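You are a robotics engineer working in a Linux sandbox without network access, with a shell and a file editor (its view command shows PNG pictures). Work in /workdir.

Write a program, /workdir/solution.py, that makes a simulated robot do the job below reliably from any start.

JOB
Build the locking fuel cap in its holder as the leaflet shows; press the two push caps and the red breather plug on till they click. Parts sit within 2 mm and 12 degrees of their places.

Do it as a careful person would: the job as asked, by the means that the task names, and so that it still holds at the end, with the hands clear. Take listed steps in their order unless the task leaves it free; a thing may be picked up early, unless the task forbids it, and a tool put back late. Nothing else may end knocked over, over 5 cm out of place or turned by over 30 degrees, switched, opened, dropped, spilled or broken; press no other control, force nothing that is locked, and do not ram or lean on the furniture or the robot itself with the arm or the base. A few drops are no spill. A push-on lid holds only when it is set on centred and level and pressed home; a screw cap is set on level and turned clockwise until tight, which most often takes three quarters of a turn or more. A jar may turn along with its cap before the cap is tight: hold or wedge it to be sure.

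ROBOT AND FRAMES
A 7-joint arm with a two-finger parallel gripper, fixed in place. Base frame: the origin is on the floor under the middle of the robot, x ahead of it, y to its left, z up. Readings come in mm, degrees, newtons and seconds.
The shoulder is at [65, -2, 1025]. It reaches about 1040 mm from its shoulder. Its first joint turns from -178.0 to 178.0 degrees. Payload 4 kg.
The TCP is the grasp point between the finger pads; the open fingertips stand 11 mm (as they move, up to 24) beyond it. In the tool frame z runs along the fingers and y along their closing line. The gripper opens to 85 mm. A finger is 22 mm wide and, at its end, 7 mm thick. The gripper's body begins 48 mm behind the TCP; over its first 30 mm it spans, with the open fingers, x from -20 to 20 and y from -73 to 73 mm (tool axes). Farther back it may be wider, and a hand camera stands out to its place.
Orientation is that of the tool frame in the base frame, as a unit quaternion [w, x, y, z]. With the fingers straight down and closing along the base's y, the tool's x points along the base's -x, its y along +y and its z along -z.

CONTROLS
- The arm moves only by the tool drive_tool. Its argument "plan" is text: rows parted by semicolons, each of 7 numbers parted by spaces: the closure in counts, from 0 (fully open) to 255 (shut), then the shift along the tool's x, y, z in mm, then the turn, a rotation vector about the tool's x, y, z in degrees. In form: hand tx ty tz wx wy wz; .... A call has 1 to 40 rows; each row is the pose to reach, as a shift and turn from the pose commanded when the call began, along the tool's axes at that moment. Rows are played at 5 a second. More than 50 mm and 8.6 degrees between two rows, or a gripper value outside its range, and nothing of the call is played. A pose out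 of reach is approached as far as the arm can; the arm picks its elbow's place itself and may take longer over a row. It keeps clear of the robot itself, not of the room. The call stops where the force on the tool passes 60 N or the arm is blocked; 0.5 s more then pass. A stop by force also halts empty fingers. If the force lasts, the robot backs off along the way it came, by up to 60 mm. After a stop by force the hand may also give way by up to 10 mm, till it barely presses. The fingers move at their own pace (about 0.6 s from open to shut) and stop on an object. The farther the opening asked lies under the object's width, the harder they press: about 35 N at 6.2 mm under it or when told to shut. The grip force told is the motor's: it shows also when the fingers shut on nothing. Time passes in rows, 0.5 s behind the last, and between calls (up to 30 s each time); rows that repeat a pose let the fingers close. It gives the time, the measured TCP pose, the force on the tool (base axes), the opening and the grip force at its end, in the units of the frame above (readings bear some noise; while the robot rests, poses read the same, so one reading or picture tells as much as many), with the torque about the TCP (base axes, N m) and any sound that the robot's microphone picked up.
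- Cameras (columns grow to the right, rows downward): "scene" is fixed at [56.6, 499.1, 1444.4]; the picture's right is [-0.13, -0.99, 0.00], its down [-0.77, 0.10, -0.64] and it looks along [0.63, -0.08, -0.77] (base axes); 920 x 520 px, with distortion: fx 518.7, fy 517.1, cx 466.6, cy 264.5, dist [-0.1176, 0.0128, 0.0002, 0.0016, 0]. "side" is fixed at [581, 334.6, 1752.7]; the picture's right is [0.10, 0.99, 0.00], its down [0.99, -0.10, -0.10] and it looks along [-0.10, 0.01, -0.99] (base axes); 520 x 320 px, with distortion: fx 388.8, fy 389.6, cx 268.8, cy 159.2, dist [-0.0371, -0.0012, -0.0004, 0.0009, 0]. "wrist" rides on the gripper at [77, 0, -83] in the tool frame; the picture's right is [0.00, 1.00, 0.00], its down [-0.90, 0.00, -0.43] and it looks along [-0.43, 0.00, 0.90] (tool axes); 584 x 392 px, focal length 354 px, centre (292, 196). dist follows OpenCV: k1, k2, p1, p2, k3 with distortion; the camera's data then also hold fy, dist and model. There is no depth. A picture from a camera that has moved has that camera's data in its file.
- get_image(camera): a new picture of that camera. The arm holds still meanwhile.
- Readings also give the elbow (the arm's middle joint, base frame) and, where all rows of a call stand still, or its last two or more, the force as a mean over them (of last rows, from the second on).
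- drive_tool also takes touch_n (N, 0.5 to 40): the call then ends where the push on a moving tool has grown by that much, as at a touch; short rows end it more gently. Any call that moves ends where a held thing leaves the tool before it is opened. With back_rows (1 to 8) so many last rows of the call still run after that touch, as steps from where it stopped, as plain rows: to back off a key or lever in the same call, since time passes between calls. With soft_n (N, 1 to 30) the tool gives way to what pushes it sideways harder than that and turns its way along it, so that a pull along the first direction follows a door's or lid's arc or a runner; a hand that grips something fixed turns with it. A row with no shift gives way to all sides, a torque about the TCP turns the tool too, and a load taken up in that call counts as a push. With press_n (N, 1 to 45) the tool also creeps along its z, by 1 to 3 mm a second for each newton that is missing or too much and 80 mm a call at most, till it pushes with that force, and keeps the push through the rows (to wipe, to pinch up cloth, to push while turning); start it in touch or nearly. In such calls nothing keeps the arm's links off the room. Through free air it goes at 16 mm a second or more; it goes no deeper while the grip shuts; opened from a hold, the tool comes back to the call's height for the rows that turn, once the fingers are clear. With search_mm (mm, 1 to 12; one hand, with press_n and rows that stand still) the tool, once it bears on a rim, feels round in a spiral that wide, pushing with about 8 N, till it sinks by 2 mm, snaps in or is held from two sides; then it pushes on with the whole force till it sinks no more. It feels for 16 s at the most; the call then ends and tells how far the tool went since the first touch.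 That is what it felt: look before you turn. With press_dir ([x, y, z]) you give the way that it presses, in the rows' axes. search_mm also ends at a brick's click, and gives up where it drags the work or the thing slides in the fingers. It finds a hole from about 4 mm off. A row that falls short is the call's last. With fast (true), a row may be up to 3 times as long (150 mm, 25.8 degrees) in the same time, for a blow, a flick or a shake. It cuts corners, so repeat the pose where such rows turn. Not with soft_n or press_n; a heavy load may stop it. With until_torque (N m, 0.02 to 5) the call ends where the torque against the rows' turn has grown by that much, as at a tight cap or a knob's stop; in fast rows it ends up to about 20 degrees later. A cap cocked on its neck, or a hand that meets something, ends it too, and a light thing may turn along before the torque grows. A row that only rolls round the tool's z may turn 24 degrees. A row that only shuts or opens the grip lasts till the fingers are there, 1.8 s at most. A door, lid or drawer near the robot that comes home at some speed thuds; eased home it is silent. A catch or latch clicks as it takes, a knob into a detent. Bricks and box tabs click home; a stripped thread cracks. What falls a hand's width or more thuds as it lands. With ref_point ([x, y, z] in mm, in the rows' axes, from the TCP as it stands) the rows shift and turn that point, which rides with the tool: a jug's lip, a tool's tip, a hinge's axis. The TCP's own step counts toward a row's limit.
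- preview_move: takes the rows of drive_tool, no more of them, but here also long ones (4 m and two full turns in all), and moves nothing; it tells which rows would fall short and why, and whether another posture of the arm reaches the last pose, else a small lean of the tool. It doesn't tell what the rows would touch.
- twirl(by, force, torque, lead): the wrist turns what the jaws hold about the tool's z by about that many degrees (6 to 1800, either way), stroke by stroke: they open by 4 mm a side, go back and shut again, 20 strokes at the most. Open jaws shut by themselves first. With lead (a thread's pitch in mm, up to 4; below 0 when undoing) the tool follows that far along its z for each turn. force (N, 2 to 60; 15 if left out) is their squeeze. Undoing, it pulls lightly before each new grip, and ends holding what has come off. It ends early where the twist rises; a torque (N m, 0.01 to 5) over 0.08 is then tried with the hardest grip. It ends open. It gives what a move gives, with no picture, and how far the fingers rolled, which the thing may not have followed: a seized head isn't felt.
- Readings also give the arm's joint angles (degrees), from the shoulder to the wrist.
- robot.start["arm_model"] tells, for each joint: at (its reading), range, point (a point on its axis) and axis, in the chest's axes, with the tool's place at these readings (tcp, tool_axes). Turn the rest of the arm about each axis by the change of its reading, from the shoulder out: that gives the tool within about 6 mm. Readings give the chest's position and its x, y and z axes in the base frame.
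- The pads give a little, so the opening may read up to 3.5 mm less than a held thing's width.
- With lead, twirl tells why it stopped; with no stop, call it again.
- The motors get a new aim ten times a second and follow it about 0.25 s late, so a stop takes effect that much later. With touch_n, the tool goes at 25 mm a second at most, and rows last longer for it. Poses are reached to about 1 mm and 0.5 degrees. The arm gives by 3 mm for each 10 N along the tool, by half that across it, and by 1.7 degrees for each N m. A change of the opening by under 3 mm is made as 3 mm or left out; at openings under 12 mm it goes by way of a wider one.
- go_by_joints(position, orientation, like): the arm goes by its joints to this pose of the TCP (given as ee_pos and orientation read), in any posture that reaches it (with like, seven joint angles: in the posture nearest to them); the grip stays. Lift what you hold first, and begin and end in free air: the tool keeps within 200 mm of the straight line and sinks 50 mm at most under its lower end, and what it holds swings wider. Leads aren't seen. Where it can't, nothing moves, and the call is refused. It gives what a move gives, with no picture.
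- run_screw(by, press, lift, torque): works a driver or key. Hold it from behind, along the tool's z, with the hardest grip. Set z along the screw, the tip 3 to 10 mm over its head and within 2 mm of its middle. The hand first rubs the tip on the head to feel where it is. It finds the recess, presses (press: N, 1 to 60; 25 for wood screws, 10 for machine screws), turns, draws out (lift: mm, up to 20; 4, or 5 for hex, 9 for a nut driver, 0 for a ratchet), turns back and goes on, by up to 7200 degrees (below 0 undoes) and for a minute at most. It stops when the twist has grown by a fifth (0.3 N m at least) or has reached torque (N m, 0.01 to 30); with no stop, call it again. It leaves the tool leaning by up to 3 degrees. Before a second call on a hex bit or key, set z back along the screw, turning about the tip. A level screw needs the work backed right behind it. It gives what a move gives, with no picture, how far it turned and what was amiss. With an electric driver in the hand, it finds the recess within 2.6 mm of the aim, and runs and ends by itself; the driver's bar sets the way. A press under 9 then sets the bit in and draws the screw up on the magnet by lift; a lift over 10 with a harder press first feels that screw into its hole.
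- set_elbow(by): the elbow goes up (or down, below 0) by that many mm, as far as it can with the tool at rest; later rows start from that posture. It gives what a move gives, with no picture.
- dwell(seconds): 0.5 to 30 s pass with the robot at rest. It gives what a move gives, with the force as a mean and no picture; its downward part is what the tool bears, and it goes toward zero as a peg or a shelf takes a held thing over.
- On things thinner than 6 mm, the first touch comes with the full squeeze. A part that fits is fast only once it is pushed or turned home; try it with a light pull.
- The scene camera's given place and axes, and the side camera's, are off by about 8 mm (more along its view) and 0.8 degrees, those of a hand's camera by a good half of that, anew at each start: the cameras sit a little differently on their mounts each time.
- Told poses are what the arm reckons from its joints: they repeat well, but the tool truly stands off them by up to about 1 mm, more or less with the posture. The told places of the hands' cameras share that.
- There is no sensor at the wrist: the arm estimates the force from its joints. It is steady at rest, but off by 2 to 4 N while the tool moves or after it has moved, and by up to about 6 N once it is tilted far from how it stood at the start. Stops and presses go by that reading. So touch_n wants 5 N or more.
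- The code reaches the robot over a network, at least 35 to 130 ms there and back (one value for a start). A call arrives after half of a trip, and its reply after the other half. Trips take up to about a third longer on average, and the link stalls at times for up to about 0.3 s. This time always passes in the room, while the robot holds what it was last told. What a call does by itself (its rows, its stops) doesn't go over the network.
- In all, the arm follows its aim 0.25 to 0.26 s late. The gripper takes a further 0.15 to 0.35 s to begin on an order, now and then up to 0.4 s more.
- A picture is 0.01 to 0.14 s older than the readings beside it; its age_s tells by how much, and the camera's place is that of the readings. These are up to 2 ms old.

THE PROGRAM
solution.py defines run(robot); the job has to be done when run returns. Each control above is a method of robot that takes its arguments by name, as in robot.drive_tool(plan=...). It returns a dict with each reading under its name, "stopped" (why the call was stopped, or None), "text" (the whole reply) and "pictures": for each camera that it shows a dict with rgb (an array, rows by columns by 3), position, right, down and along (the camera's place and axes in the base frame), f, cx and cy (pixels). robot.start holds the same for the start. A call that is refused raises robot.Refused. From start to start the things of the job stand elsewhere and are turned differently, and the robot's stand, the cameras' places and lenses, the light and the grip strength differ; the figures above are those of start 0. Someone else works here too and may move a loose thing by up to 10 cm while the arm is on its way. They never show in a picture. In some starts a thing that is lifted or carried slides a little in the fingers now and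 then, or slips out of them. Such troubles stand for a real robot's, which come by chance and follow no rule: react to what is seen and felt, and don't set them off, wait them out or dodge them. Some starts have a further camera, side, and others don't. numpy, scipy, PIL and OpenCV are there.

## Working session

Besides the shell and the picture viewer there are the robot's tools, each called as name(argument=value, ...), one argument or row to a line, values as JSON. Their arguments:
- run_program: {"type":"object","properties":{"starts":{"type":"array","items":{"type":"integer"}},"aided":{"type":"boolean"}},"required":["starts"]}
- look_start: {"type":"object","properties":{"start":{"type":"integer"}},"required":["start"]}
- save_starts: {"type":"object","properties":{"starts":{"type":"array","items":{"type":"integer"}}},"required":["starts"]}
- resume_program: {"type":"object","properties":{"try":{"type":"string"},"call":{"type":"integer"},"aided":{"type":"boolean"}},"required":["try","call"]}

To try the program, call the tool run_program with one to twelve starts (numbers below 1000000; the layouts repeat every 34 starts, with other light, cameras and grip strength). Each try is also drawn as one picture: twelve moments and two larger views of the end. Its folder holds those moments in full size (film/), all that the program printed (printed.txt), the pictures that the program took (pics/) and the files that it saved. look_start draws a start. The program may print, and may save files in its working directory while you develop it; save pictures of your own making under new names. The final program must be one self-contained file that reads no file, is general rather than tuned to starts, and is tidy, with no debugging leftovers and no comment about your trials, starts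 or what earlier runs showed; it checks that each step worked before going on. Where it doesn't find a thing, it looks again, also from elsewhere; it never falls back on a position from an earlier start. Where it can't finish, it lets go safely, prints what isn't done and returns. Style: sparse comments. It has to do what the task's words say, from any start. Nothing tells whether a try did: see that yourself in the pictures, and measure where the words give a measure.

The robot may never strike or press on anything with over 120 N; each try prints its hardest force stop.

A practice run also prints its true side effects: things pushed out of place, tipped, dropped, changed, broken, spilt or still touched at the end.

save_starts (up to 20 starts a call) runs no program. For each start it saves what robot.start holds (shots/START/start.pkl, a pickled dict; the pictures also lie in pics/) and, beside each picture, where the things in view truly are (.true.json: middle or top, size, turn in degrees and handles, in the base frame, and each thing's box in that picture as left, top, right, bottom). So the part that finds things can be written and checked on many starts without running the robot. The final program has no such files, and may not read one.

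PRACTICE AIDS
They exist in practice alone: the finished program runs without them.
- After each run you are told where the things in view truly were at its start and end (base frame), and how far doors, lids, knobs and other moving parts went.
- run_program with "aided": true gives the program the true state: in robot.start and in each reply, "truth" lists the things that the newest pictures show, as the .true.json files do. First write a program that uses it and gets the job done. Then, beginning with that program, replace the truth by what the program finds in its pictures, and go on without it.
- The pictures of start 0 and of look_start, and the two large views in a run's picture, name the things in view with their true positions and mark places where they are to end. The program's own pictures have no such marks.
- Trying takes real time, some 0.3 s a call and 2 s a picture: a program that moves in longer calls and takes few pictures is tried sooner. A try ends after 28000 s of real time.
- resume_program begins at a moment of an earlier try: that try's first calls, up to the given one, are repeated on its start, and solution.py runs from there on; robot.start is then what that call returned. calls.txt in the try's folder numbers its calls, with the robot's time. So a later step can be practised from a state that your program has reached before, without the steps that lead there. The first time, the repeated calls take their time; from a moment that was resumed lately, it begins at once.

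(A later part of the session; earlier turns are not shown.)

```bash
cd /workdir && cat src/h_hand.py
```

```text
class Trouble(Exception):
    """Something didn't go as planned, and may be tried again."""


class Failure(Exception):
    """The job can't go on."""


def fingertips_at(yaw, tilt, along, width):
    """The tool pose that puts the fingertips' edge, that far along it, on the origin."""
    return spin(Z, yaw) @ DOWN @ spin(Y, tilt) @ shift(-along, 0, -fingertip(width))


class Grasp:
    """The tool's pose T on a part whose pose is frame. The part is put down upright, or else turned by swing."""

    def __init__(self, kind, frame, T, grip, cost, swing=None):
        self.kind, self.frame, self.T, self.grip, self.cost, self.swing = kind, frame, T, grip, cost, swing
        self.width, self.give, self.opening = grip.width, grip.high - grip.low, OPEN

    @property
    def held(self):
        return inv(self.T) @ self.frame


def standing_grasps(part, grips, offsets=(0,)):
    """Grasps on a part that stands or leans. A tilted hand takes it near the fingertips' lower corner."""
    for grip in grips:
        turns = [0] if part.kind.period else range(0, 360 if grip.offset else 180, 15)
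        frames = [part.T @ spin(Z, turn) for turn in turns]
        ways = [(tilt, np.clip(-tilt / 2, -6, 6)) for tilt in grip.tilts if tilt] + [(0, along) for along in offsets]
        for frame, yaw, (tilt, along) in itertools.product(frames, grip.yaws, ways):
            T = frame @ pose((grip.offset, 0, grip.low), Y * grip.roll) @ fingertips_at(yaw, tilt, along, grip.width)
            cost = (abs(tilt) or abs(along) * 2) + abs(wrap(yaw - grip.yaws[0], 180)) / 10
            yield Grasp(part.kind, frame, T, grip, cost + grip.roll)


def righting_grasps(part):
    """Grasps for a swing that stands a lying part up, lays an upturned one down, or tips a large one over."""
    kind, ground, finals = part.kind, part.points[:, 2].min(), (70, 65)
    if part.tilt < 135:
        at = np.r_[apply(part.T, np.minimum(kind.middle, 10))[:2], max(ground + 2.5, part.middle[2] - 6)]
        ways = itertools.product([heading(part.T[:3, 2]) + 180], [-5.5], (-15, -10, -5, 0))
    elif kind.large:
        at, finals = np.r_[part.middle[:2], ground + 9], (76, 72)
        ways = itertools.product(range(0, 360, 15), [3], [-40])
    else:
        at = np.r_[part.middle[:2], ground + 4]
        yaws = [heading(part.T[:3, 0]) + 180] if kind.period else range(0, 360, 15)
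        ways = itertools.product(yaws, [-3.5], (-20, -10, 0))
    for (yaw, along, tilt), final in itertools.product(ways, finals):
        width = np.ptp(part.points @ apply(spin(Z, yaw), Y))
        T = moved(fingertips_at(yaw, tilt, along, width), at)
        grip = Grip(width, 0, 2.5, least=min(width, 2 * kind.radius))
        yield Grasp(kind, part.T, T, grip, 90 - final + tilt, swing=final - tilt)


def shifting_grasps(part):
    """Grasps that only carry a part away from what hems it in. Taken askew, it turns in the fingers."""
    kind, axes, points = part.kind, part.T[:3, :3], part.points
    waist = kind.hull[norm(kind.hull[:, :2]) > kind.radius - 0.3, 2]
    heights = waist.min() + np.ptp(waist) * np.array([0.5] if kind.large else [0.5, 0.25, 0.75])
    first = heading(axes[:, 0 if abs(axes[2, 2]) > 0.9 else 2])
    least = None if kind.large else min(kind.height, 2 * kind.radius)
    for yaw, roll in itertools.product(first + np.arange(0, 360, 15), (0, -12, 12, -25, 25)):
        frame = spin(Z, yaw) @ spin(X, roll)
        span, (x, y, z) = points @ frame[:3, 1], abs(frame[:3, 1] @ axes)
        skew = np.degrees(np.arccos(min(max(y if kind is LATCH else np.hypot(x, y), z * (not kind.large)), 1)))
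        if kind.large and skew > 13:
            continue
        grip = Grip(np.ptp(span), 0, 6 if z > 0.9 or kind is LATCH else 2.5, least=least)
        for height in heights[:3 if z < 0.35 else 1]:
            at = apply(part.T, (kind.middle[0], 0, height))
            at += frame[:3, 1] * (span.min() + grip.width / 2 - at @ frame[:3, 1])
            for tilt, along in itertools.product((0, -15, 15, -30, 30, -45, 45), (0, -5, 5, -8, 8, -10, 10)):
                T = placed(frame, at) @ fingertips_at(0, tilt, along, grip.width) @ shift(z=4)
                cost = skew + abs(roll) + abs(tilt) / 3 + along ** 2 * (0.3 + skew / 60) + abs(height - heights[0])
                yield Grasp(kind, part.T, T, grip, cost, swing=0)


class Hand:
    """Plans free poses and ways for the hand among the things on the bench."""

    def __init__(self, arm, eye, scene):
        self.arm, self.eye, self.scene, self.failed = arm, eye, scene, []

    def awkwardness(self, T):
        spare, bend, roll = self.arm.posture(T)
        turn = abs(roll - self.arm.posture(self.arm.aim)[2])
        return turn / 60 + abs(roll) / 40 + abs(bend - 70) / 15 + 100 / max(spare, 5) + 100 * (not self.arm.reaches(T))

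    def travel(self, goal, load=np.zeros((0, 3))):
        """Goes to the pose over all things, with the points of a load in the tool's frame."""
        arm, rise, routes = self.arm, self.scene.obstacles(), []
        points, direct = np.vstack([hand_points(arm.width), load]), [arm.aim] + arm.line(arm.aim, goal, 40)
        floor = self.scene.bench + (20 if len(load) else 46)
        for inward in (0, 30, 70, 120, 200):
            bulge = inward * np.sqrt(abs(np.sin(np.linspace(0, np.pi, len(direct)))))
            rows = [moved(T, -arm.outward(T[:3, 3]) * by) for T, by in zip(direct, bulge)]
            needs = [max(rise(p, 15) + 8, floor - p[:, 2].min(), 0) for p in (apply(T, points) for T in rows)]
            rows = [moved(T, Z * max(needs[max(k - 1, 0):k + 2])) for k, T in enumerate(rows)]
            routes.append((sum(not arm.reaches(T, 3) for T in rows) * 100 + max(needs) + inward / 5, rows))
        if not arm.follow(min(routes, key=lambda route: route[0])[1] + [goal]):
            raise Trouble(arm.mishap)

    def look_twice(self, at, whim=0):
        """Two close views of this point: from above, then more from another side. With whim, from other places."""
        self.arm.grip(OPEN)
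        rise, points, options, views = self.scene.obstacles(), hand_points(OPEN), [], []
        for lean, tilt, yaw in itertools.product((0, 15, 30, 45), (0, -20), range(0, 360, 30)):
            for distance in (155, 185, 230):
                T = self.eye.viewpoint(at, distance, yaw, tilt, np.cross(self.arm.outward(at), Z) * lean)
                if self.arm.reaches(T, 15) and rise(apply(T, points), 12) < -12:
                    options.append((T, distance / 5 + lean / 10 + whim * self.scene.rng.random()))
                    break
        if not options:
            raise Trouble("there is no free place to look from")

        def cost(T, base, steep):
            way = (T @ self.eye.mount)[:3, 2]
            apart = min([angle_between(way, view.cam[:3, 2]) for view in views] + [45])
            return base + abs(angle_between(way, -Z) - steep) / 2 - apart + self.awkwardness(T)

        for steep in (25, 45):
            self.travel(min(options, key=lambda option: cost(*option, steep))[0])
            views.append(self.eye.look())
        return views

    def feasible(self, part, grasps):
        """Those of the grasps that are in reach and free, raised and opened to suit, the easiest first."""
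        rise, found = self.scene.obstacles(but=part), []
        for grasp in sorted(grasps, key=lambda grasp: grasp.cost):
            if sum(other.cost < grasp.cost for other in found) >= 8:
                break
            if not (self.arm.reaches(grasp.T) and self.arm.reaches(moved(grasp.T, 50 * Z), 4)):
                continue
            options = []
            for risk, gap, margin in ((45, 4, 0.5), (30, 6, 1), (12, 10, 2), (3, 14, 3), (0, 14, 7)):
                gap = min(gap, grasp.grip.gap)
                points = np.vstack([hand_points(grasp.width), hand_points(grasp.width + gap)])
                margins = np.where(points[:, 2] < -40, 15, margin)
                lift = max(rise(apply(grasp.T, points), margins) + grasp.grip.air, 0)
                if lift > grasp.give:
                    break
                options.append((risk + 20 * lift / grasp.give, lift, gap))
            if options:
                cost, lift, gap = min(options)
                grasp.T, grasp.opening, grasp.give = moved(grasp.T, Z * lift), grasp.width + gap, grasp.give - lift
                failures = sum(norm((T - grasp.T)[:3, 3]) < 10 and abs(T[:3, 1] @ grasp.T[:3, 1]) > 0.9
                               for T in self.failed)
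                grasp.cost += cost + self.awkwardness(grasp.T) + 25 * failures
                found.append(grasp)
        return sorted(found, key=lambda grasp: grasp.cost)

    def seat_for(self, grasp, seats):
        """The easiest of these equal seats, in the shell's frame, for a part held so; None if there is none."""
        rise, points, found = self.scene.obstacles(), hand_points(grasp.width + 5), []
        for seat in seats:
            T = self.scene.shell @ seat @ inv(grasp.held)
            above = moved(T, 60 * Z)
            if self.arm.reaches(T) and self.arm.reaches(above) and rise(apply(above, points), 8) < 5:
                found.append((self.awkwardness(T), seat))
        return min(found, key=lambda item: item[0], default=(0, None))[1]

    def landing(self, grasp, part=None):
        """A free tool pose that puts the part down on the bare bench; None if there is none."""
        scene, kind = self.scene, grasp.kind
        attitude = inv(grasp.held) if grasp.swing is None else grasp.T @ spin(Y, grasp.swing)
        rise, foot = scene.obstacles(but=part), np.r_[self.arm.base[:2], scene.bench]
        points = np.vstack([hand_points(grasp.width + gap) for gap in (0, grasp.grip.gap)])
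        spots = [foot + way * out for way in circle(1, 0, 150) for out in range(420, 670, 20)]
        spots = [at for at in spots if scene.inside(at) > kind.radius + 40 and rise(at[None], kind.radius + 35) <= 0]
        for at in sorted(spots, key=lambda at: norm(at - self.arm.now[:3, 3]) + abs(norm(at - foot) - 550))[:60]:
            found = []
            for yaw in range(0, 360, 15):
                T = moved(kind.grounded(spin(Z, yaw) @ attitude @ grasp.held), at) @ inv(grasp.held)
                lift = max(rise(apply(T, points), 15), 0)
                if lift < (9 if kind.large else 3) and self.arm.reaches(T, 30) and self.arm.reaches(moved(T, 70 * Z)):
                    sequels = righting_grasps(Part(kind, T @ grasp.held)) if grasp.swing == 0 else ()
                    cost = self.awkwardness(T) + min((self.awkwardness(sequel.T) for sequel in sequels), default=0)
                    found.append((cost, moved(T, Z * lift)))
            if found:
                return min(found, key=lambda item: item[0])[1]
        return None
```

View /workdir/runs/058_start1027/film.png

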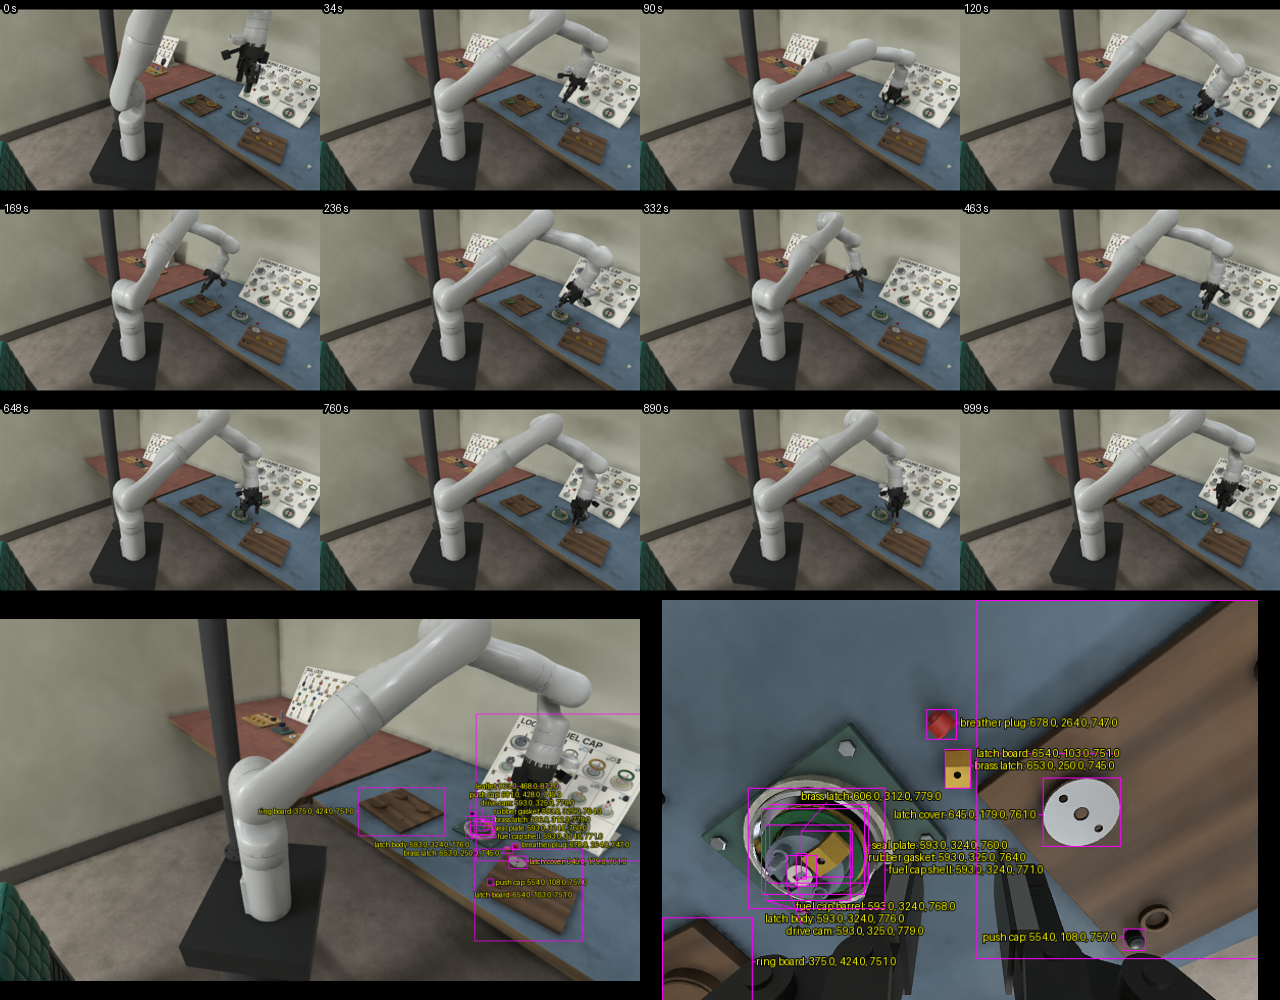

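```bash
cd /workdir && cat pw.py && cat dbg.py && cat src/c_parts.py && wc -l runs/058_start1027/calls.txt && head -5 runs/058_start1027/calls.txt
```

```text
# pw.py dir x,y,z[/x,y,z] radius first last [every]: crops of the program's own pictures about a point
from lib import *
import sys, json
d=sys.argv[1]; P=np.array([float(x) for x in sys.argv[2].split(',')]); r=float(sys.argv[3]); ims=[]; names=[]
for f in sorted(glob.glob(d+'/pics/*_wrist.json')):
    n=int(f.split('/')[-1].split('_')[0])
    if not int(sys.argv[4])<=n<=int(sys.argv[5]): continue
    c=json.load(open(f)); c['rgb']=cv2.imread(f[:-4]+'png')[...,::-1]
    v=View(c,85); uv=v.project(P)
    if not v.shows(P[None],border=10)[0]: continue
    R=int(r*v.f/norm(P-v.eye)); ims.append(cv2.resize(crop(np.uint8(np.clip(v.rgb*1.2,0,255)),*uv,R,120/R),(240,240))); names.append(str(n))
e=int(sys.argv[6]) if len(sys.argv)>6 else 1
sheet(ims[::e][:24],6,'a',names[::e][:24]); print(names)


import pickle as _pk, time as _tm, traceback as _tb
np.set_printoptions(suppress=True, precision=2, linewidth=200)
_G = dict(n=0, truth=None, pic=None, log=[], ctx=[], t=0, job=None)
_NAME = {'fuel cap barrel':'barrel','seal spring':'spring','seal plate':'plate','rubber gasket':'gasket','latch body':'body','drive cam':'cam','brass latch':'latch','latch cover':'cover','push cap':'cap','breather plug':'plug','fuel cap shell':'shell'}
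_SKIP = ('time_s','ee_pos','orientation','force','ft_torque','gripper_width','finger_force','joint angles','elbow','chest position','chest axes',"joints allow a turn about the tool's z of",'mean force','stops so far')
_F = []
def _p(*a):
    _F.append(' '.join(str(x) for x in ('%4d %5.0f' % (_G['n'], _G['t']), ' ' * len(_G['ctx'])) + a))
class _Spy:
    def __init__(s, r): s.r = r; s.start = r.start; s.Refused = r.Refused
    def __getattr__(s, k):
        def f(**a):
            _G['n'] += 1; out = getattr(s.r, k)(**a); _G['t'] = out.get('time_s', _G['t'])
            if k == 'get_image': _G['truth'] = out.get('truth'); _G['pic'] = out['pictures'][a['camera']]
            else:
                extra = [l[:130] for l in out['text'].split('\n') if l.split(':')[0] not in _SKIP and l.strip()]
                how = {q: v for q, v in a.items() if q not in ('plan', 'press_dir')}
                if out['stopped'] or extra or (how and k == 'drive_tool'): _p('.', how if k == 'drive_tool' else k, 'z', out['ee_pos'][2], 'F', out['force'], 'w', out['gripper_width'], out['stopped'] or '', extra or '')
            return out
        return f
def _tr(kind, at):
    c = [t for t in _G['truth'] or [] if _NAME.get(t['name']) == kind]
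    if not c: return ''
    t = min(c, key=lambda t: norm(np.array(t['centre']) - at))
    return 'TRUE d%s yaw %s tilt %s foot %s' % ((np.array(t['centre']) - at).round(1), t['yaw'], t['tilt'], t['foot_top_z'][0])
def _wrap(cls, name, before=None, after=None):
    f = getattr(cls, name)
    def g(*a, **k):
        if before: _p(name, before(*a, **k))
        _G['ctx'].append(name)
        try: out = f(*a, **k)
        except Trouble as e:
            if not getattr(e, 'told', 0): e.told = 1; _p('TROUBLE', e, 'pic', len(_G['log']) - 1)
            raise
        finally: _G['ctx'].pop()
        if after: _p(name, '->', after(out, *a, **k))
        return out
    setattr(cls, name, g)
_look = Eye.look
def _lk(s):
    v = _look(s); j = _G['job']; g = j and j.grasp; v.index = len(_G['log'])
    _G['log'].append(dict({k: x for k, x in _G['pic'].items() if k != 'rgb'}, jpg=cv2.imencode('.jpg', v.rgb, [1, 97, cv2.IMWRITE_JPEG_SAMPLING_FACTOR, cv2.IMWRITE_JPEG_SAMPLING_FACTOR_444])[1], tag='/'.join(_G['ctx']), kind=g.kind.name if g else j and j.todo and j.todo[0].kind.name, w=s.arm.width, cam=v.cam, tool=v.tool, truth=_G['truth'], n=_G['n'],
        held=g.held if g else None, shell=j and j.scene and j.scene.shell, holder=j and j.scene and j.scene.holder, assembly=j and j.scene and [T for _, T in j.scene.assembly], white=j and j.scene and j.scene.white))
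    return v
Eye.look = _lk
_fit = fit
def fit(views, shape, prior, *a, **k):
    T, q = _fit(views, shape, prior, *a, **k)
    if _G['ctx'] and _G['ctx'][-1] in ('take', 'measure_load', 'shell_in', 'check_seated') or _G['ctx'][-1:] == ['measure_shell'] and shape is not HOLDER:
        _G['fits'] = _G.get('fits', []) + [(q, prior, T)]
        if _G['ctx'][-1] != 'check_seated':
            _p(_G['ctx'][-1], 'fit pic', views[-1].index, 'q %.2f' % q, 'd', (inv(prior) @ T)[:3, 3], 'r', turn_of(inv(prior) @ T))
    return T, q
_ps = lambda p: '%s %.2f at %s yaw %.0f tilt %.0f %s' % (p.kind.name, p.score, p.T[:3, 3], yaw_of(p.T), p.tilt, _tr(p.kind.name, p.middle))
_wrap(Job, 'set_up', after=lambda o, j: 'holder %s yaw %.1f fault %s %s flats %d leaflet %s loose %s' % (j.scene.holder[:3, 3], yaw_of(j.scene.holder), j.eye.fault[:3, 3], turn_of(j.eye.fault), len(j.scene.flats), j.scene.leaflet is not None, [(p.kind.name, round(p.score, 2)) for p in j.scene.loose]))
_wrap(Job, 'advance', before=lambda j, s: '======== %d ' % (12 - len(j.todo)) + s.kind.name)
_wrap(Job, 'search_for', before=lambda j, k, near, e: (k.name, e), after=lambda o, j, k, near, e: [_ps(p) for p in j.scene.loose if p.kind is k])
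_wrap(Scene, 'hunt', after=lambda o, s, v, *a: _ps(o) + ' pic %d' % v[1].index)
_wrap(Scene, 'examine', after=lambda o, s, v, p: _ps(o) + ' pic %d' % v[1].index)
_wrap(Job, 'take', before=lambda j, p, g: 'tilt %.0f yaw %.0f open %.0f give %.1f cost %.0f swing %.0f posture %s' % (norm(yaw_and_lean(g.T)[1]), yaw_and_lean(g.T)[0], g.opening, g.give, g.cost, g.swing or 0, np.array(j.arm.posture(g.T))), after=lambda o, j, p, g: 'w %.1f f %.1f' % (j.arm.width, j.arm.reply['finger_force']))
_g0 = Arm.grip
def _g1(a, w):
    _g0(a, w)
    if _G['ctx'][-1:] == ['pinch']: _p('grip %.1f -> w %.1f f %.1f z %.1f' % (w, a.width, a.reply['finger_force'], a.now[2, 3]))
Arm.grip = _g1
_wrap(Job, 'pinch'); _wrap(Job, 'measure_load'); _wrap(Scene, 'shell_in'); _wrap(Scene, 'measure_shell')
_wrap(Job, 'align', after=lambda o, j, s, seat: 'goal z %.1f now-goal %s' % (o[2, 3], (j.arm.now - o)[:2, 3]))
_wrap(Job, 'insert'); _wrap(Scene, 'examine_seat', after=lambda o, s, v, k, seat, d: '%.2f d %s tilt %.0f pic %d %s' % (o.score, (inv(s.shell @ seat) @ o.T)[:3, 3], o.tilt, v[1].index, _tr(k.name, apply(s.shell @ seat, k.middle)))); _wrap(Job, 'make_room', before=lambda j, p: ''); _wrap(Job, 'press', before=lambda j, s, p: 'home z %.1f' % (j.scene.shell[2, 3] + s.seats[0][2, 3] + s.kind.height + fingertip(47 if s.kind in RINGS else 0)))
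_wrap(Job, 'relocate', before=lambda j, p: ''); _wrap(Job, 'put_down', before=lambda j, *a: '', after=lambda o, j, *a: _ps(j.scene.loose[-1])); _wrap(Job, 'recover', before=lambda j: ''); _wrap(Job, 'locate'); _wrap(Job, 'rummage', before=lambda *a: '')
_init = Job.__init__
def _in(j, r): _init(j, r); _G['job'] = j
Job.__init__ = _in
_run = run
def run(robot):
    try: _run(_Spy(robot))
    except Exception: _p(_tb.format_exc()); print(_tb.format_exc()[-600:])
    finally:
        _p('END'); open('log.txt', 'w').write('\n'.join(_F) + '\n'); _pk.dump(_G['log'], open('shots.pkl', 'wb'))
_play = Arm.play
def _pl(a, poses, **how):
    ok = _play(a, poses, **how)
    if ok and _G['ctx'][-1:] in (['align'], ['insert']): _p('lag', len(poses), (a.now - a.aim)[:3, 3], (a.now - poses[-1])[:3, 3])
    return ok
Arm.play = _pl
POST, PIN, OPEN = 14.5, 15.0, 85.0
CORNERS = np.array([(-1, -1), (1, -1), (1, 1), (-1, 1)])
BOLTS = CORNERS * (53, 36)
PLATE_TOP, BOARD_TOP, PEDESTAL_TOP = 8.0, 12.0, 20.0


def holder_shape():
    s = Shape(2).block((-61, 61), (-45, 45), (0, PLATE_TOP)).cone(44, PLATE_TOP, 16.7, rims=(1,))
    s.cone(40, PLATE_TOP, 16.7, cut=True, rims=(1,))
    for at in BOLTS:
        s.cone(4.2, PLATE_TOP, 10.8, at, rims=(1,))
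    return s


def shell_shape():
    s = Shape(1.2).cone(39, 0, 12.5, rims=(1,)).cone(36.2, 5, 12.5, cut=True, rims=(1,))
    s.cone(21.6, 5, 18, rims=(1,)).cone(21.6, 18, 19, top=20.4, rims=(1,)).cone(18, 5, 19, cut=True, rims=(1,))
    s.cone(10.1, 5, 25.8, rims=(1,)).cone(7.1, 5, 25.8, cut=True, rims=(1,))
    s.block((-10.5, 10.5), (-1.7, 1.7), (5, 25.8), cut=True)
    for y in (-POST, POST):
        s.cone(2, 5, 45, (0, y), rims=()).cone(2, 45, 46.1, (0, y), top=1.3, rims=(1,))
    return s


def barrel_shape():
    s = Shape(0.7).cone(6.8, 0, 20.4).block((-3.5, 3.5), (-1.25, 1.25), (20.4, 29.8))
    for z in np.arange(5) * 3.0 + 5.2:
        s.block((-8.8, 8.8), (-1.3, 1.3), (z, z + 1), edges=False)
    for x in (-8.8, 8.8):
        for y in (-1.3, 1.3):
            s.line((x, y, 5.2), (x, y, 18.2))
    return s


def spring_shape():
    section = [(0.17, 1), (0.64, 1.23), (0.9, 1.58), (1, 2), (1, 4), (0.9, 4.42), (0.64, 4.77), (0.17, 5)]
    return Shape(1.5).lathe([(23.1 + r, z) for r, z in section]).lathe([(23.1 - r, z) for r, z in section], cut=True)


def plate_shape():
    return Shape(1.5).cone(30, 0, 2.3).cone(22.4, 0, 2.3, cut=True)


def gasket_shape():
    s = Shape(1.5).cone(28, 0, 1, top=29, rims=(1,)).cone(29, 1, 4.4, rims=(1,)).cone(29, 4.4, 5.4, top=28, rims=(1,))
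    return s.cone(22, 0, 4.4, cut=True, rims=(1,)).cone(22, 4.4, 5.4, top=22.8, cut=True, rims=(1,)).ring(22, 0.01)


def body_shape():
    s = Shape().cone(21, 0, 10.9).cone(10.3, 0, 10.9, cut=True)
    s.block((-22, 22), (-7.4, 7.4), (7, 10.9), cut=True).ring(21, 7).ring(10.3, 7)
    for side in (-1, 1):
        s.cone(4.15, 10.9, 17.3, (0, side * POST)).cone(2.45, 0, 17.3, (0, side * POST), cut=True)
        s.cone(1.8, 7, 14, (side * PIN, 0), rims=(0,)).cone(1.8, 14, 15, (side * PIN, 0), top=1.1, rims=(1,))
    return s


def cam_shape():
    return Shape(0.6).cone(6.6, 0, 10).block((-3.7, 3.7), (-1.65, 1.65), (0, 10), cut=True)


def latch_shape():
    outline = [(-7.7, 0), (12.2, 0), (12.2, 1.9), (5, 10), (-7.7, 10)]
    return Shape(0.7).prism(outline, -7, 7).cone(2.05, 0, 10, cut=True)


def cover_shape():
    s = Shape().cone(21, 0, 2.4).cone(4.15, 0, 2.4, cut=True)
    for y in (-POST, POST):
        s.cone(2.35, 0, 2.4, (0, y), cut=True)
    return s


def cap_shape():
    s = Shape(0.6).cone(5.9, 0, 6.5, rims=(0,)).lathe([(5.9, 6.5), (5.5, 7.7), (4.7, 8.6), (2.3, 9.6)])
    return s.cone(2, 0, 7, cut=True, rims=(0,))


def plug_shape():
    s = Shape(0.6).cone(3.6, 0, 2.8).cone(6.95, 2.8, 10.9).cone(6.95, 10.9, 12, top=6)
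    return s.cone(1.2, 4, 12, cut=True)


class Kind:
    """A kind of part, which looks the same again after a turn by period (0 if it is round).

    Its core lies inside the solid; tint is its colour against white, shade its contrast. Rests are the ways it can
    lie when it isn't upright, and seated is how well it must show in its seat.
    """

    def __init__(self, name, shape, radius, height, core, tint, shade=0, period=0, rests=()):
        self.name, self.shape, self.radius, self.height = name, shape.finish(), radius, height
        self.core, self.tint, self.shade, self.period = circle(*core), np.array(tint), shade, period
        self.hull = np.vstack([shape.points, Z * height, (0, 0, 0)])
        self.middle = X * (self.hull[:, 0].min() + self.hull[:, 0].max()) / 2 + Z * height / 2
        self.large = radius > 15
        self.seated, self.shows_swing, self.traps, self.emblems = 0.55, True, [], []
        self.mark = (self.core, self.tint) if norm(tint) > 0.5 else None
        self.rests = [self.grounded(T) for T in (np.eye(4), *rests)]

    def grounded(self, T):
        """The pose shifted so that the part rests over the origin."""
        return moved(T, -np.r_[apply(T, self.middle)[:2], apply(T, self.hull)[:, 2].min()])

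    def spots(self, T):
        """Where the part's colour shows at this pose. A pale part is bright only where it faces up."""
        return self.core - self.middle + apply(T, self.middle) if self.shade > 0 else apply(T, self.core)

    def likeness(self, tone):
        """How well tones, taken against white and the surroundings, suit this kind. Glare takes colour away."""
        strength = np.clip(tone[..., :2] @ self.tint / (self.tint @ self.tint + 1e-9), 0.55, 1.3)
        leeway = 0.09 + 0.25 * norm(self.tint) + 0.06 * (self.shade < 0)
        miss = norm(tone[..., :2] - strength[..., None] * self.tint) / leeway
        return np.exp(-miss ** 4 / 2) * (np.clip(tone[..., 2] * self.shade / 0.2, 0, 1) if self.shade else 1)

    def random_pose(self, middle, steepness, rng):
        """A pose with the middle at this point, tipped by chance from one of the ways to rest."""
        odds = np.array([0.15 if self.large and abs(T[2, 2]) < 0.5 else 1 for T in self.rests])
        rest, tip = rng.choice(self.rests, p=odds / odds.sum()), rng.normal(0, 18 if self.large else 28, 2) * steepness
        return pose(middle, (*tip, 0)) @ spin(Z, rng.uniform(0, 360)) @ placed(rest, 0) @ shift(*-self.middle)

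    def resting_poses(self, at):
        """Every way to rest over this point, in lists of one attitude each."""
        for rest in self.rests:
            lying = abs(rest[2, 2]) < 0.5
            step = (6 if lying else 3) if self.large else 8 if self.height > 20 else 15
            yield [pose(at, Z * yaw) @ rest for yaw in range(0, 360 if lying else self.period or 1, step)]


HOLDER, SHELL = holder_shape().finish(), shell_shape().finish()
BOARD = Shape(6).block((-95, 95), (-95, 95), (0, BOARD_TOP)).finish()
LEAFLET = Shape(6).prism([(0, 0), (190, 0), (139, 265)], -210, 210).finish()
STEEL, BRASS, WOOD, GREEN, BLUE = (-0.08, 0.1), (0.17, -0.65), (0.17, -0.14), (-0.21, 0.0), (-0.75, 0.4)
UPTURNED, LYING = spin(X, 180), spin(Y, -90)
BARREL = Kind("barrel", barrel_shape(), 6.8, 29.8, (4, 17), STEEL, period=180,
              rests=[LYING @ spin(Z, a) for a in (55, 90, 125, 0)])
SPRING = Kind("spring", spring_shape(), 24.2, 6, (23.3, 3), (0.03, 0.02), shade=-1)
PLATE = Kind("plate", plate_shape(), 30, 2.3, (26, 1), BRASS)
GASKET = Kind("gasket", gasket_shape(), 29, 5.4, (25.5, 3), (-0.65, -0.35))
BODY = Kind("body", body_shape(), 21, 17.3, (17, 5), STEEL, period=180,
            rests=[UPTURNED] + [LYING @ spin(Z, a) for a in (0, 45, 90, 135)])
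CAM = Kind("cam", cam_shape(), 6.6, 10, (4.4, 9.5), (0, 0), shade=1, period=180,
           rests=[LYING @ spin(Z, a) for a in (0, 60, 120)])
LATCH = Kind("latch", latch_shape(), 7, 10, (4, 6), BRASS, period=360,
             rests=[UPTURNED, LYING, spin(X, 90), spin(X, -90)])
COVER = Kind("cover", cover_shape(), 21, 2.4, (9, 1), (-0.02, 0.04), period=180)
CAP = Kind("cap", cap_shape(), 5.9, 9.6, (3.5, 5), (-0.05, 0.08), shade=-1, rests=[UPTURNED, LYING])
PLUG = Kind("plug", plug_shape(), 6.95, 12, (4, 7), (0.8, 0), rests=[UPTURNED, LYING])
RINGS = (SPRING, PLATE, GASKET)
BARREL.shows_swing = CAP.shows_swing = False
# In its tower the barrel shows few edges, but its brass wafers show in the slots.
BARREL.seated, SPRING.seated, PLATE.seated, GASKET.seated = 0.25, 0.62, 0.78, 0.7
BARREL.mark = np.array(list(itertools.product((-8.3, -7.5, 7.5, 8.3), (-0.6, 0, 0.6), [18.2]))), np.array(BRASS)
# Lying loose, it is told by the wafers and its blue foot.
BARREL.emblems = [(np.array(list(itertools.product((-8, 8), [0], np.arange(5.7, 18, 3)))), 0.65 * np.array(BRASS)),
                  (circle(6.3, 1.5), np.array(BLUE))]
# Poses in the shell's frame where a fallen part catches: in the trough, on the inner wall, against the posts.
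BARREL.traps = [spin(Z, a) @ pose((28, 14, 15.5), 90 * X) @ spin(Z, b) for a in range(0, 360, 10) for b in (0, 60, 120)]
BARREL.traps += [T @ pose(28 * Z, 180 * X) for T in BARREL.traps]
SPRING.traps = [pose(13 * Z, 19 * way) for way in circle(1, 0, 18)]
BODY.traps = [spin(Z, a) @ pose((6, 0, 37), 68 * Y) @ spin(Z, b) for a in (0, 180) for b in range(0, 180, 8)]


def fingertip(width):
    """How far the fingertips stand beyond the TCP at this opening."""
    return np.sqrt(57.5 ** 2 - (width - 11) ** 2 / 4) - 33.4


def fingers_shape(width):
    s, tip = Shape(50), fingertip(width)
    for side in (-1, 1):
        for half, inner, outer, end in ((11.5, 0.2, 7.5, 0.5), (8.5, 7, 14.5, -7.5), (14, 1, 60, -38)):
            ys = sorted((side * (width / 2 + inner), side * (width / 2 + outer)))
            s.block((-half, half), ys, (tip - 60, tip + end))
    return s.finish()


@functools.lru_cache(256)
def hand_points(width):
    """Points on the outside of the fingers, the palm, the camera and the wrist, in the tool's frame."""
    fingers = [(x, side * (width / 2 + out), fingertip(width) - back) for x in np.linspace(-11, 11, 9)
               for out, back in ((0, 0), (3.5, 0), (7, 0), (14.5, 8), (24, 35)) for side in (-1, 1)]
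    flanks = [(x, side * (width / 2 + out), fingertip(width) - back) for x in (-11, 11)
              for out in (0, 3.5, 7) for back in range(3, 37, 3) for side in (-1, 1)]
    palm = [(x, y, z) for x in (-20, 20) for y in np.linspace(-1, 1, 9) * (56 + width / 5) for z in (-48, -78)]
    camera = [(x, y, z) for x in (50, 75, 100) for y in np.linspace(-45, 45, 5) for z in (-70, -92, -115)]
    return np.vstack([fingers, flanks, palm, camera, *(circle(47, z) for z in range(-90, -341, -35))])


class Grip:
    """A way to hold a part: the width, the lowest and highest place for the fingertips, and the hand's yaws.

    The grip lies offset along the part's x and leans that way by roll. The fingers open wider by gap and keep air
    under them; with air below 0 they scrape the ground. In the shell they stay above floor. A part that may turn
    in the grip gets as narrow as least.
    """

    def __init__(self, width, low, high, yaws=(0,), offset=0, tilt=0, roll=0, gap=14, air=0.5, floor=0, least=None):
        self.width, self.low, self.high, self.offset, self.roll = width, low, high, offset, roll
        self.gap, self.air, self.floor, self.least = gap, air, floor, least or width
        self.yaws, self.tilts = [yaw + flip for yaw in yaws for flip in (0, 180)], range(-tilt, tilt + 1, 5)


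class Step:
    """A part's seat in the shell's frame. The part engages depth above it and, till it is pressed, stands proud."""

    def __init__(self, kind, seat, grips, depth, turns=(0,), parent=None, proud=0):
        self.kind, self.grips, self.depth, self.parent, self.proud = kind, grips, depth, parent, proud
        self.seats = [seat @ spin(Z, turn + flip) for turn in turns for flip in range(0, 360, kind.period or 180)]


ANY = range(0, 180, 15)
CAP_GRIPS, LATCH_GRIPS = [Grip(11.8, 2.5, 4, floor=39.5)], [Grip(14, 5, 6.5, offset=3, floor=30.7)]
# The gasket is taken by its wall, so that it stays round; on its pedestal only a leaning hand gets deep enough.
GASKET_GRIPS = [Grip(9.7, 0.6, 1.2, (90,), offset=24.2, floor=19.4),
                Grip(9.7, -0.8, -0.4, (90,), offset=22.8, roll=25, gap=8, air=-3.1, floor=13.3)]
STEPS = [
    Step(BARREL, shift(z=5), [Grip(7, 22.3, 24, (90,), floor=26.8)], 21),
    Step(SPRING, shift(z=5), [Grip(48.4, 1.5, 3.5, tilt=20, floor=13)], 14, ANY),
    Step(PLATE, shift(z=11), [Grip(60, -2.6, 0.3, tilt=20, air=-2.6, floor=13.5)], 8, ANY),
    Step(GASKET, shift(z=13.2), GASKET_GRIPS, 7, proud=4.3),
    Step(BODY, shift(z=19), [Grip(42, 2.5, 4.5, ANY, tilt=20, floor=20)], 27),
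    Step(CAM, shift(z=26), [Grip(13.2, 6, 7, (90,), floor=35)], 9, parent=BARREL),
    Step(LATCH, shift(PIN + 0.3, 0, 26), LATCH_GRIPS, 8, parent=BODY),
    Step(LATCH, spin(Z, 180) @ shift(PIN + 0.3, 0, 26), LATCH_GRIPS, 8, parent=BODY),
    Step(COVER, shift(z=36.4), [Grip(42, -2, 0.3, ANY, tilt=20, air=-2, floor=36.7)], 9.8),
    Step(CAP, shift(0, POST, 38.8), CAP_GRIPS, 7.4, (90,), proud=1.4),
    Step(CAP, shift(0, -POST, 38.8), CAP_GRIPS, 7.4, (90,), proud=1.4),
    Step(PLUG, shift(z=36.1), [Grip(13.9, 4.5, 7, floor=39.5)], 2.8, (90,), parent=COVER, proud=1.2),
]
# Grips that serve only to move a standing part to where the hand can take it well.
CARRYING_GRIPS = {
    BARREL: [Grip(13.6, 8, 14, (0, -30, -15, 15, 30), tilt=40), Grip(17.6, 8, 12, (90,), tilt=40)],
    SPRING: [Grip(48.4, 1, 3.5, tilt=40)],
    PLATE: [Grip(60, -2.6, 0.5, tilt=40, air=-2.6)],
    GASKET: [Grip(9.7, 0.6, 1.2, (90,), offset=24.2, tilt=30), GASKET_GRIPS[1]],
    BODY: [Grip(42, 2, 5.5, ANY, tilt=40)],
    CAM: [Grip(13.2, 3, 7, ANY, tilt=40)],
    LATCH: [Grip(14, 3, 6.5, tilt=40), Grip(19.9, -1.5, -1, (90,), offset=2.25, air=-1.5)],
    COVER: [Grip(42, -2, 0.5, ANY, tilt=40, air=-2)],
    CAP: [Grip(11.8, 1.5, 4.5, tilt=40)],
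    PLUG: [Grip(13.9, 4, 8, tilt=40)],
}


589 runs/058_start1027/calls.txt
1 0.1 s get_image
2 1.0 s drive_tool
3 1.8 s drive_tool
4 6.1 s go_by_joints
5 7.6 s drive_tool
```

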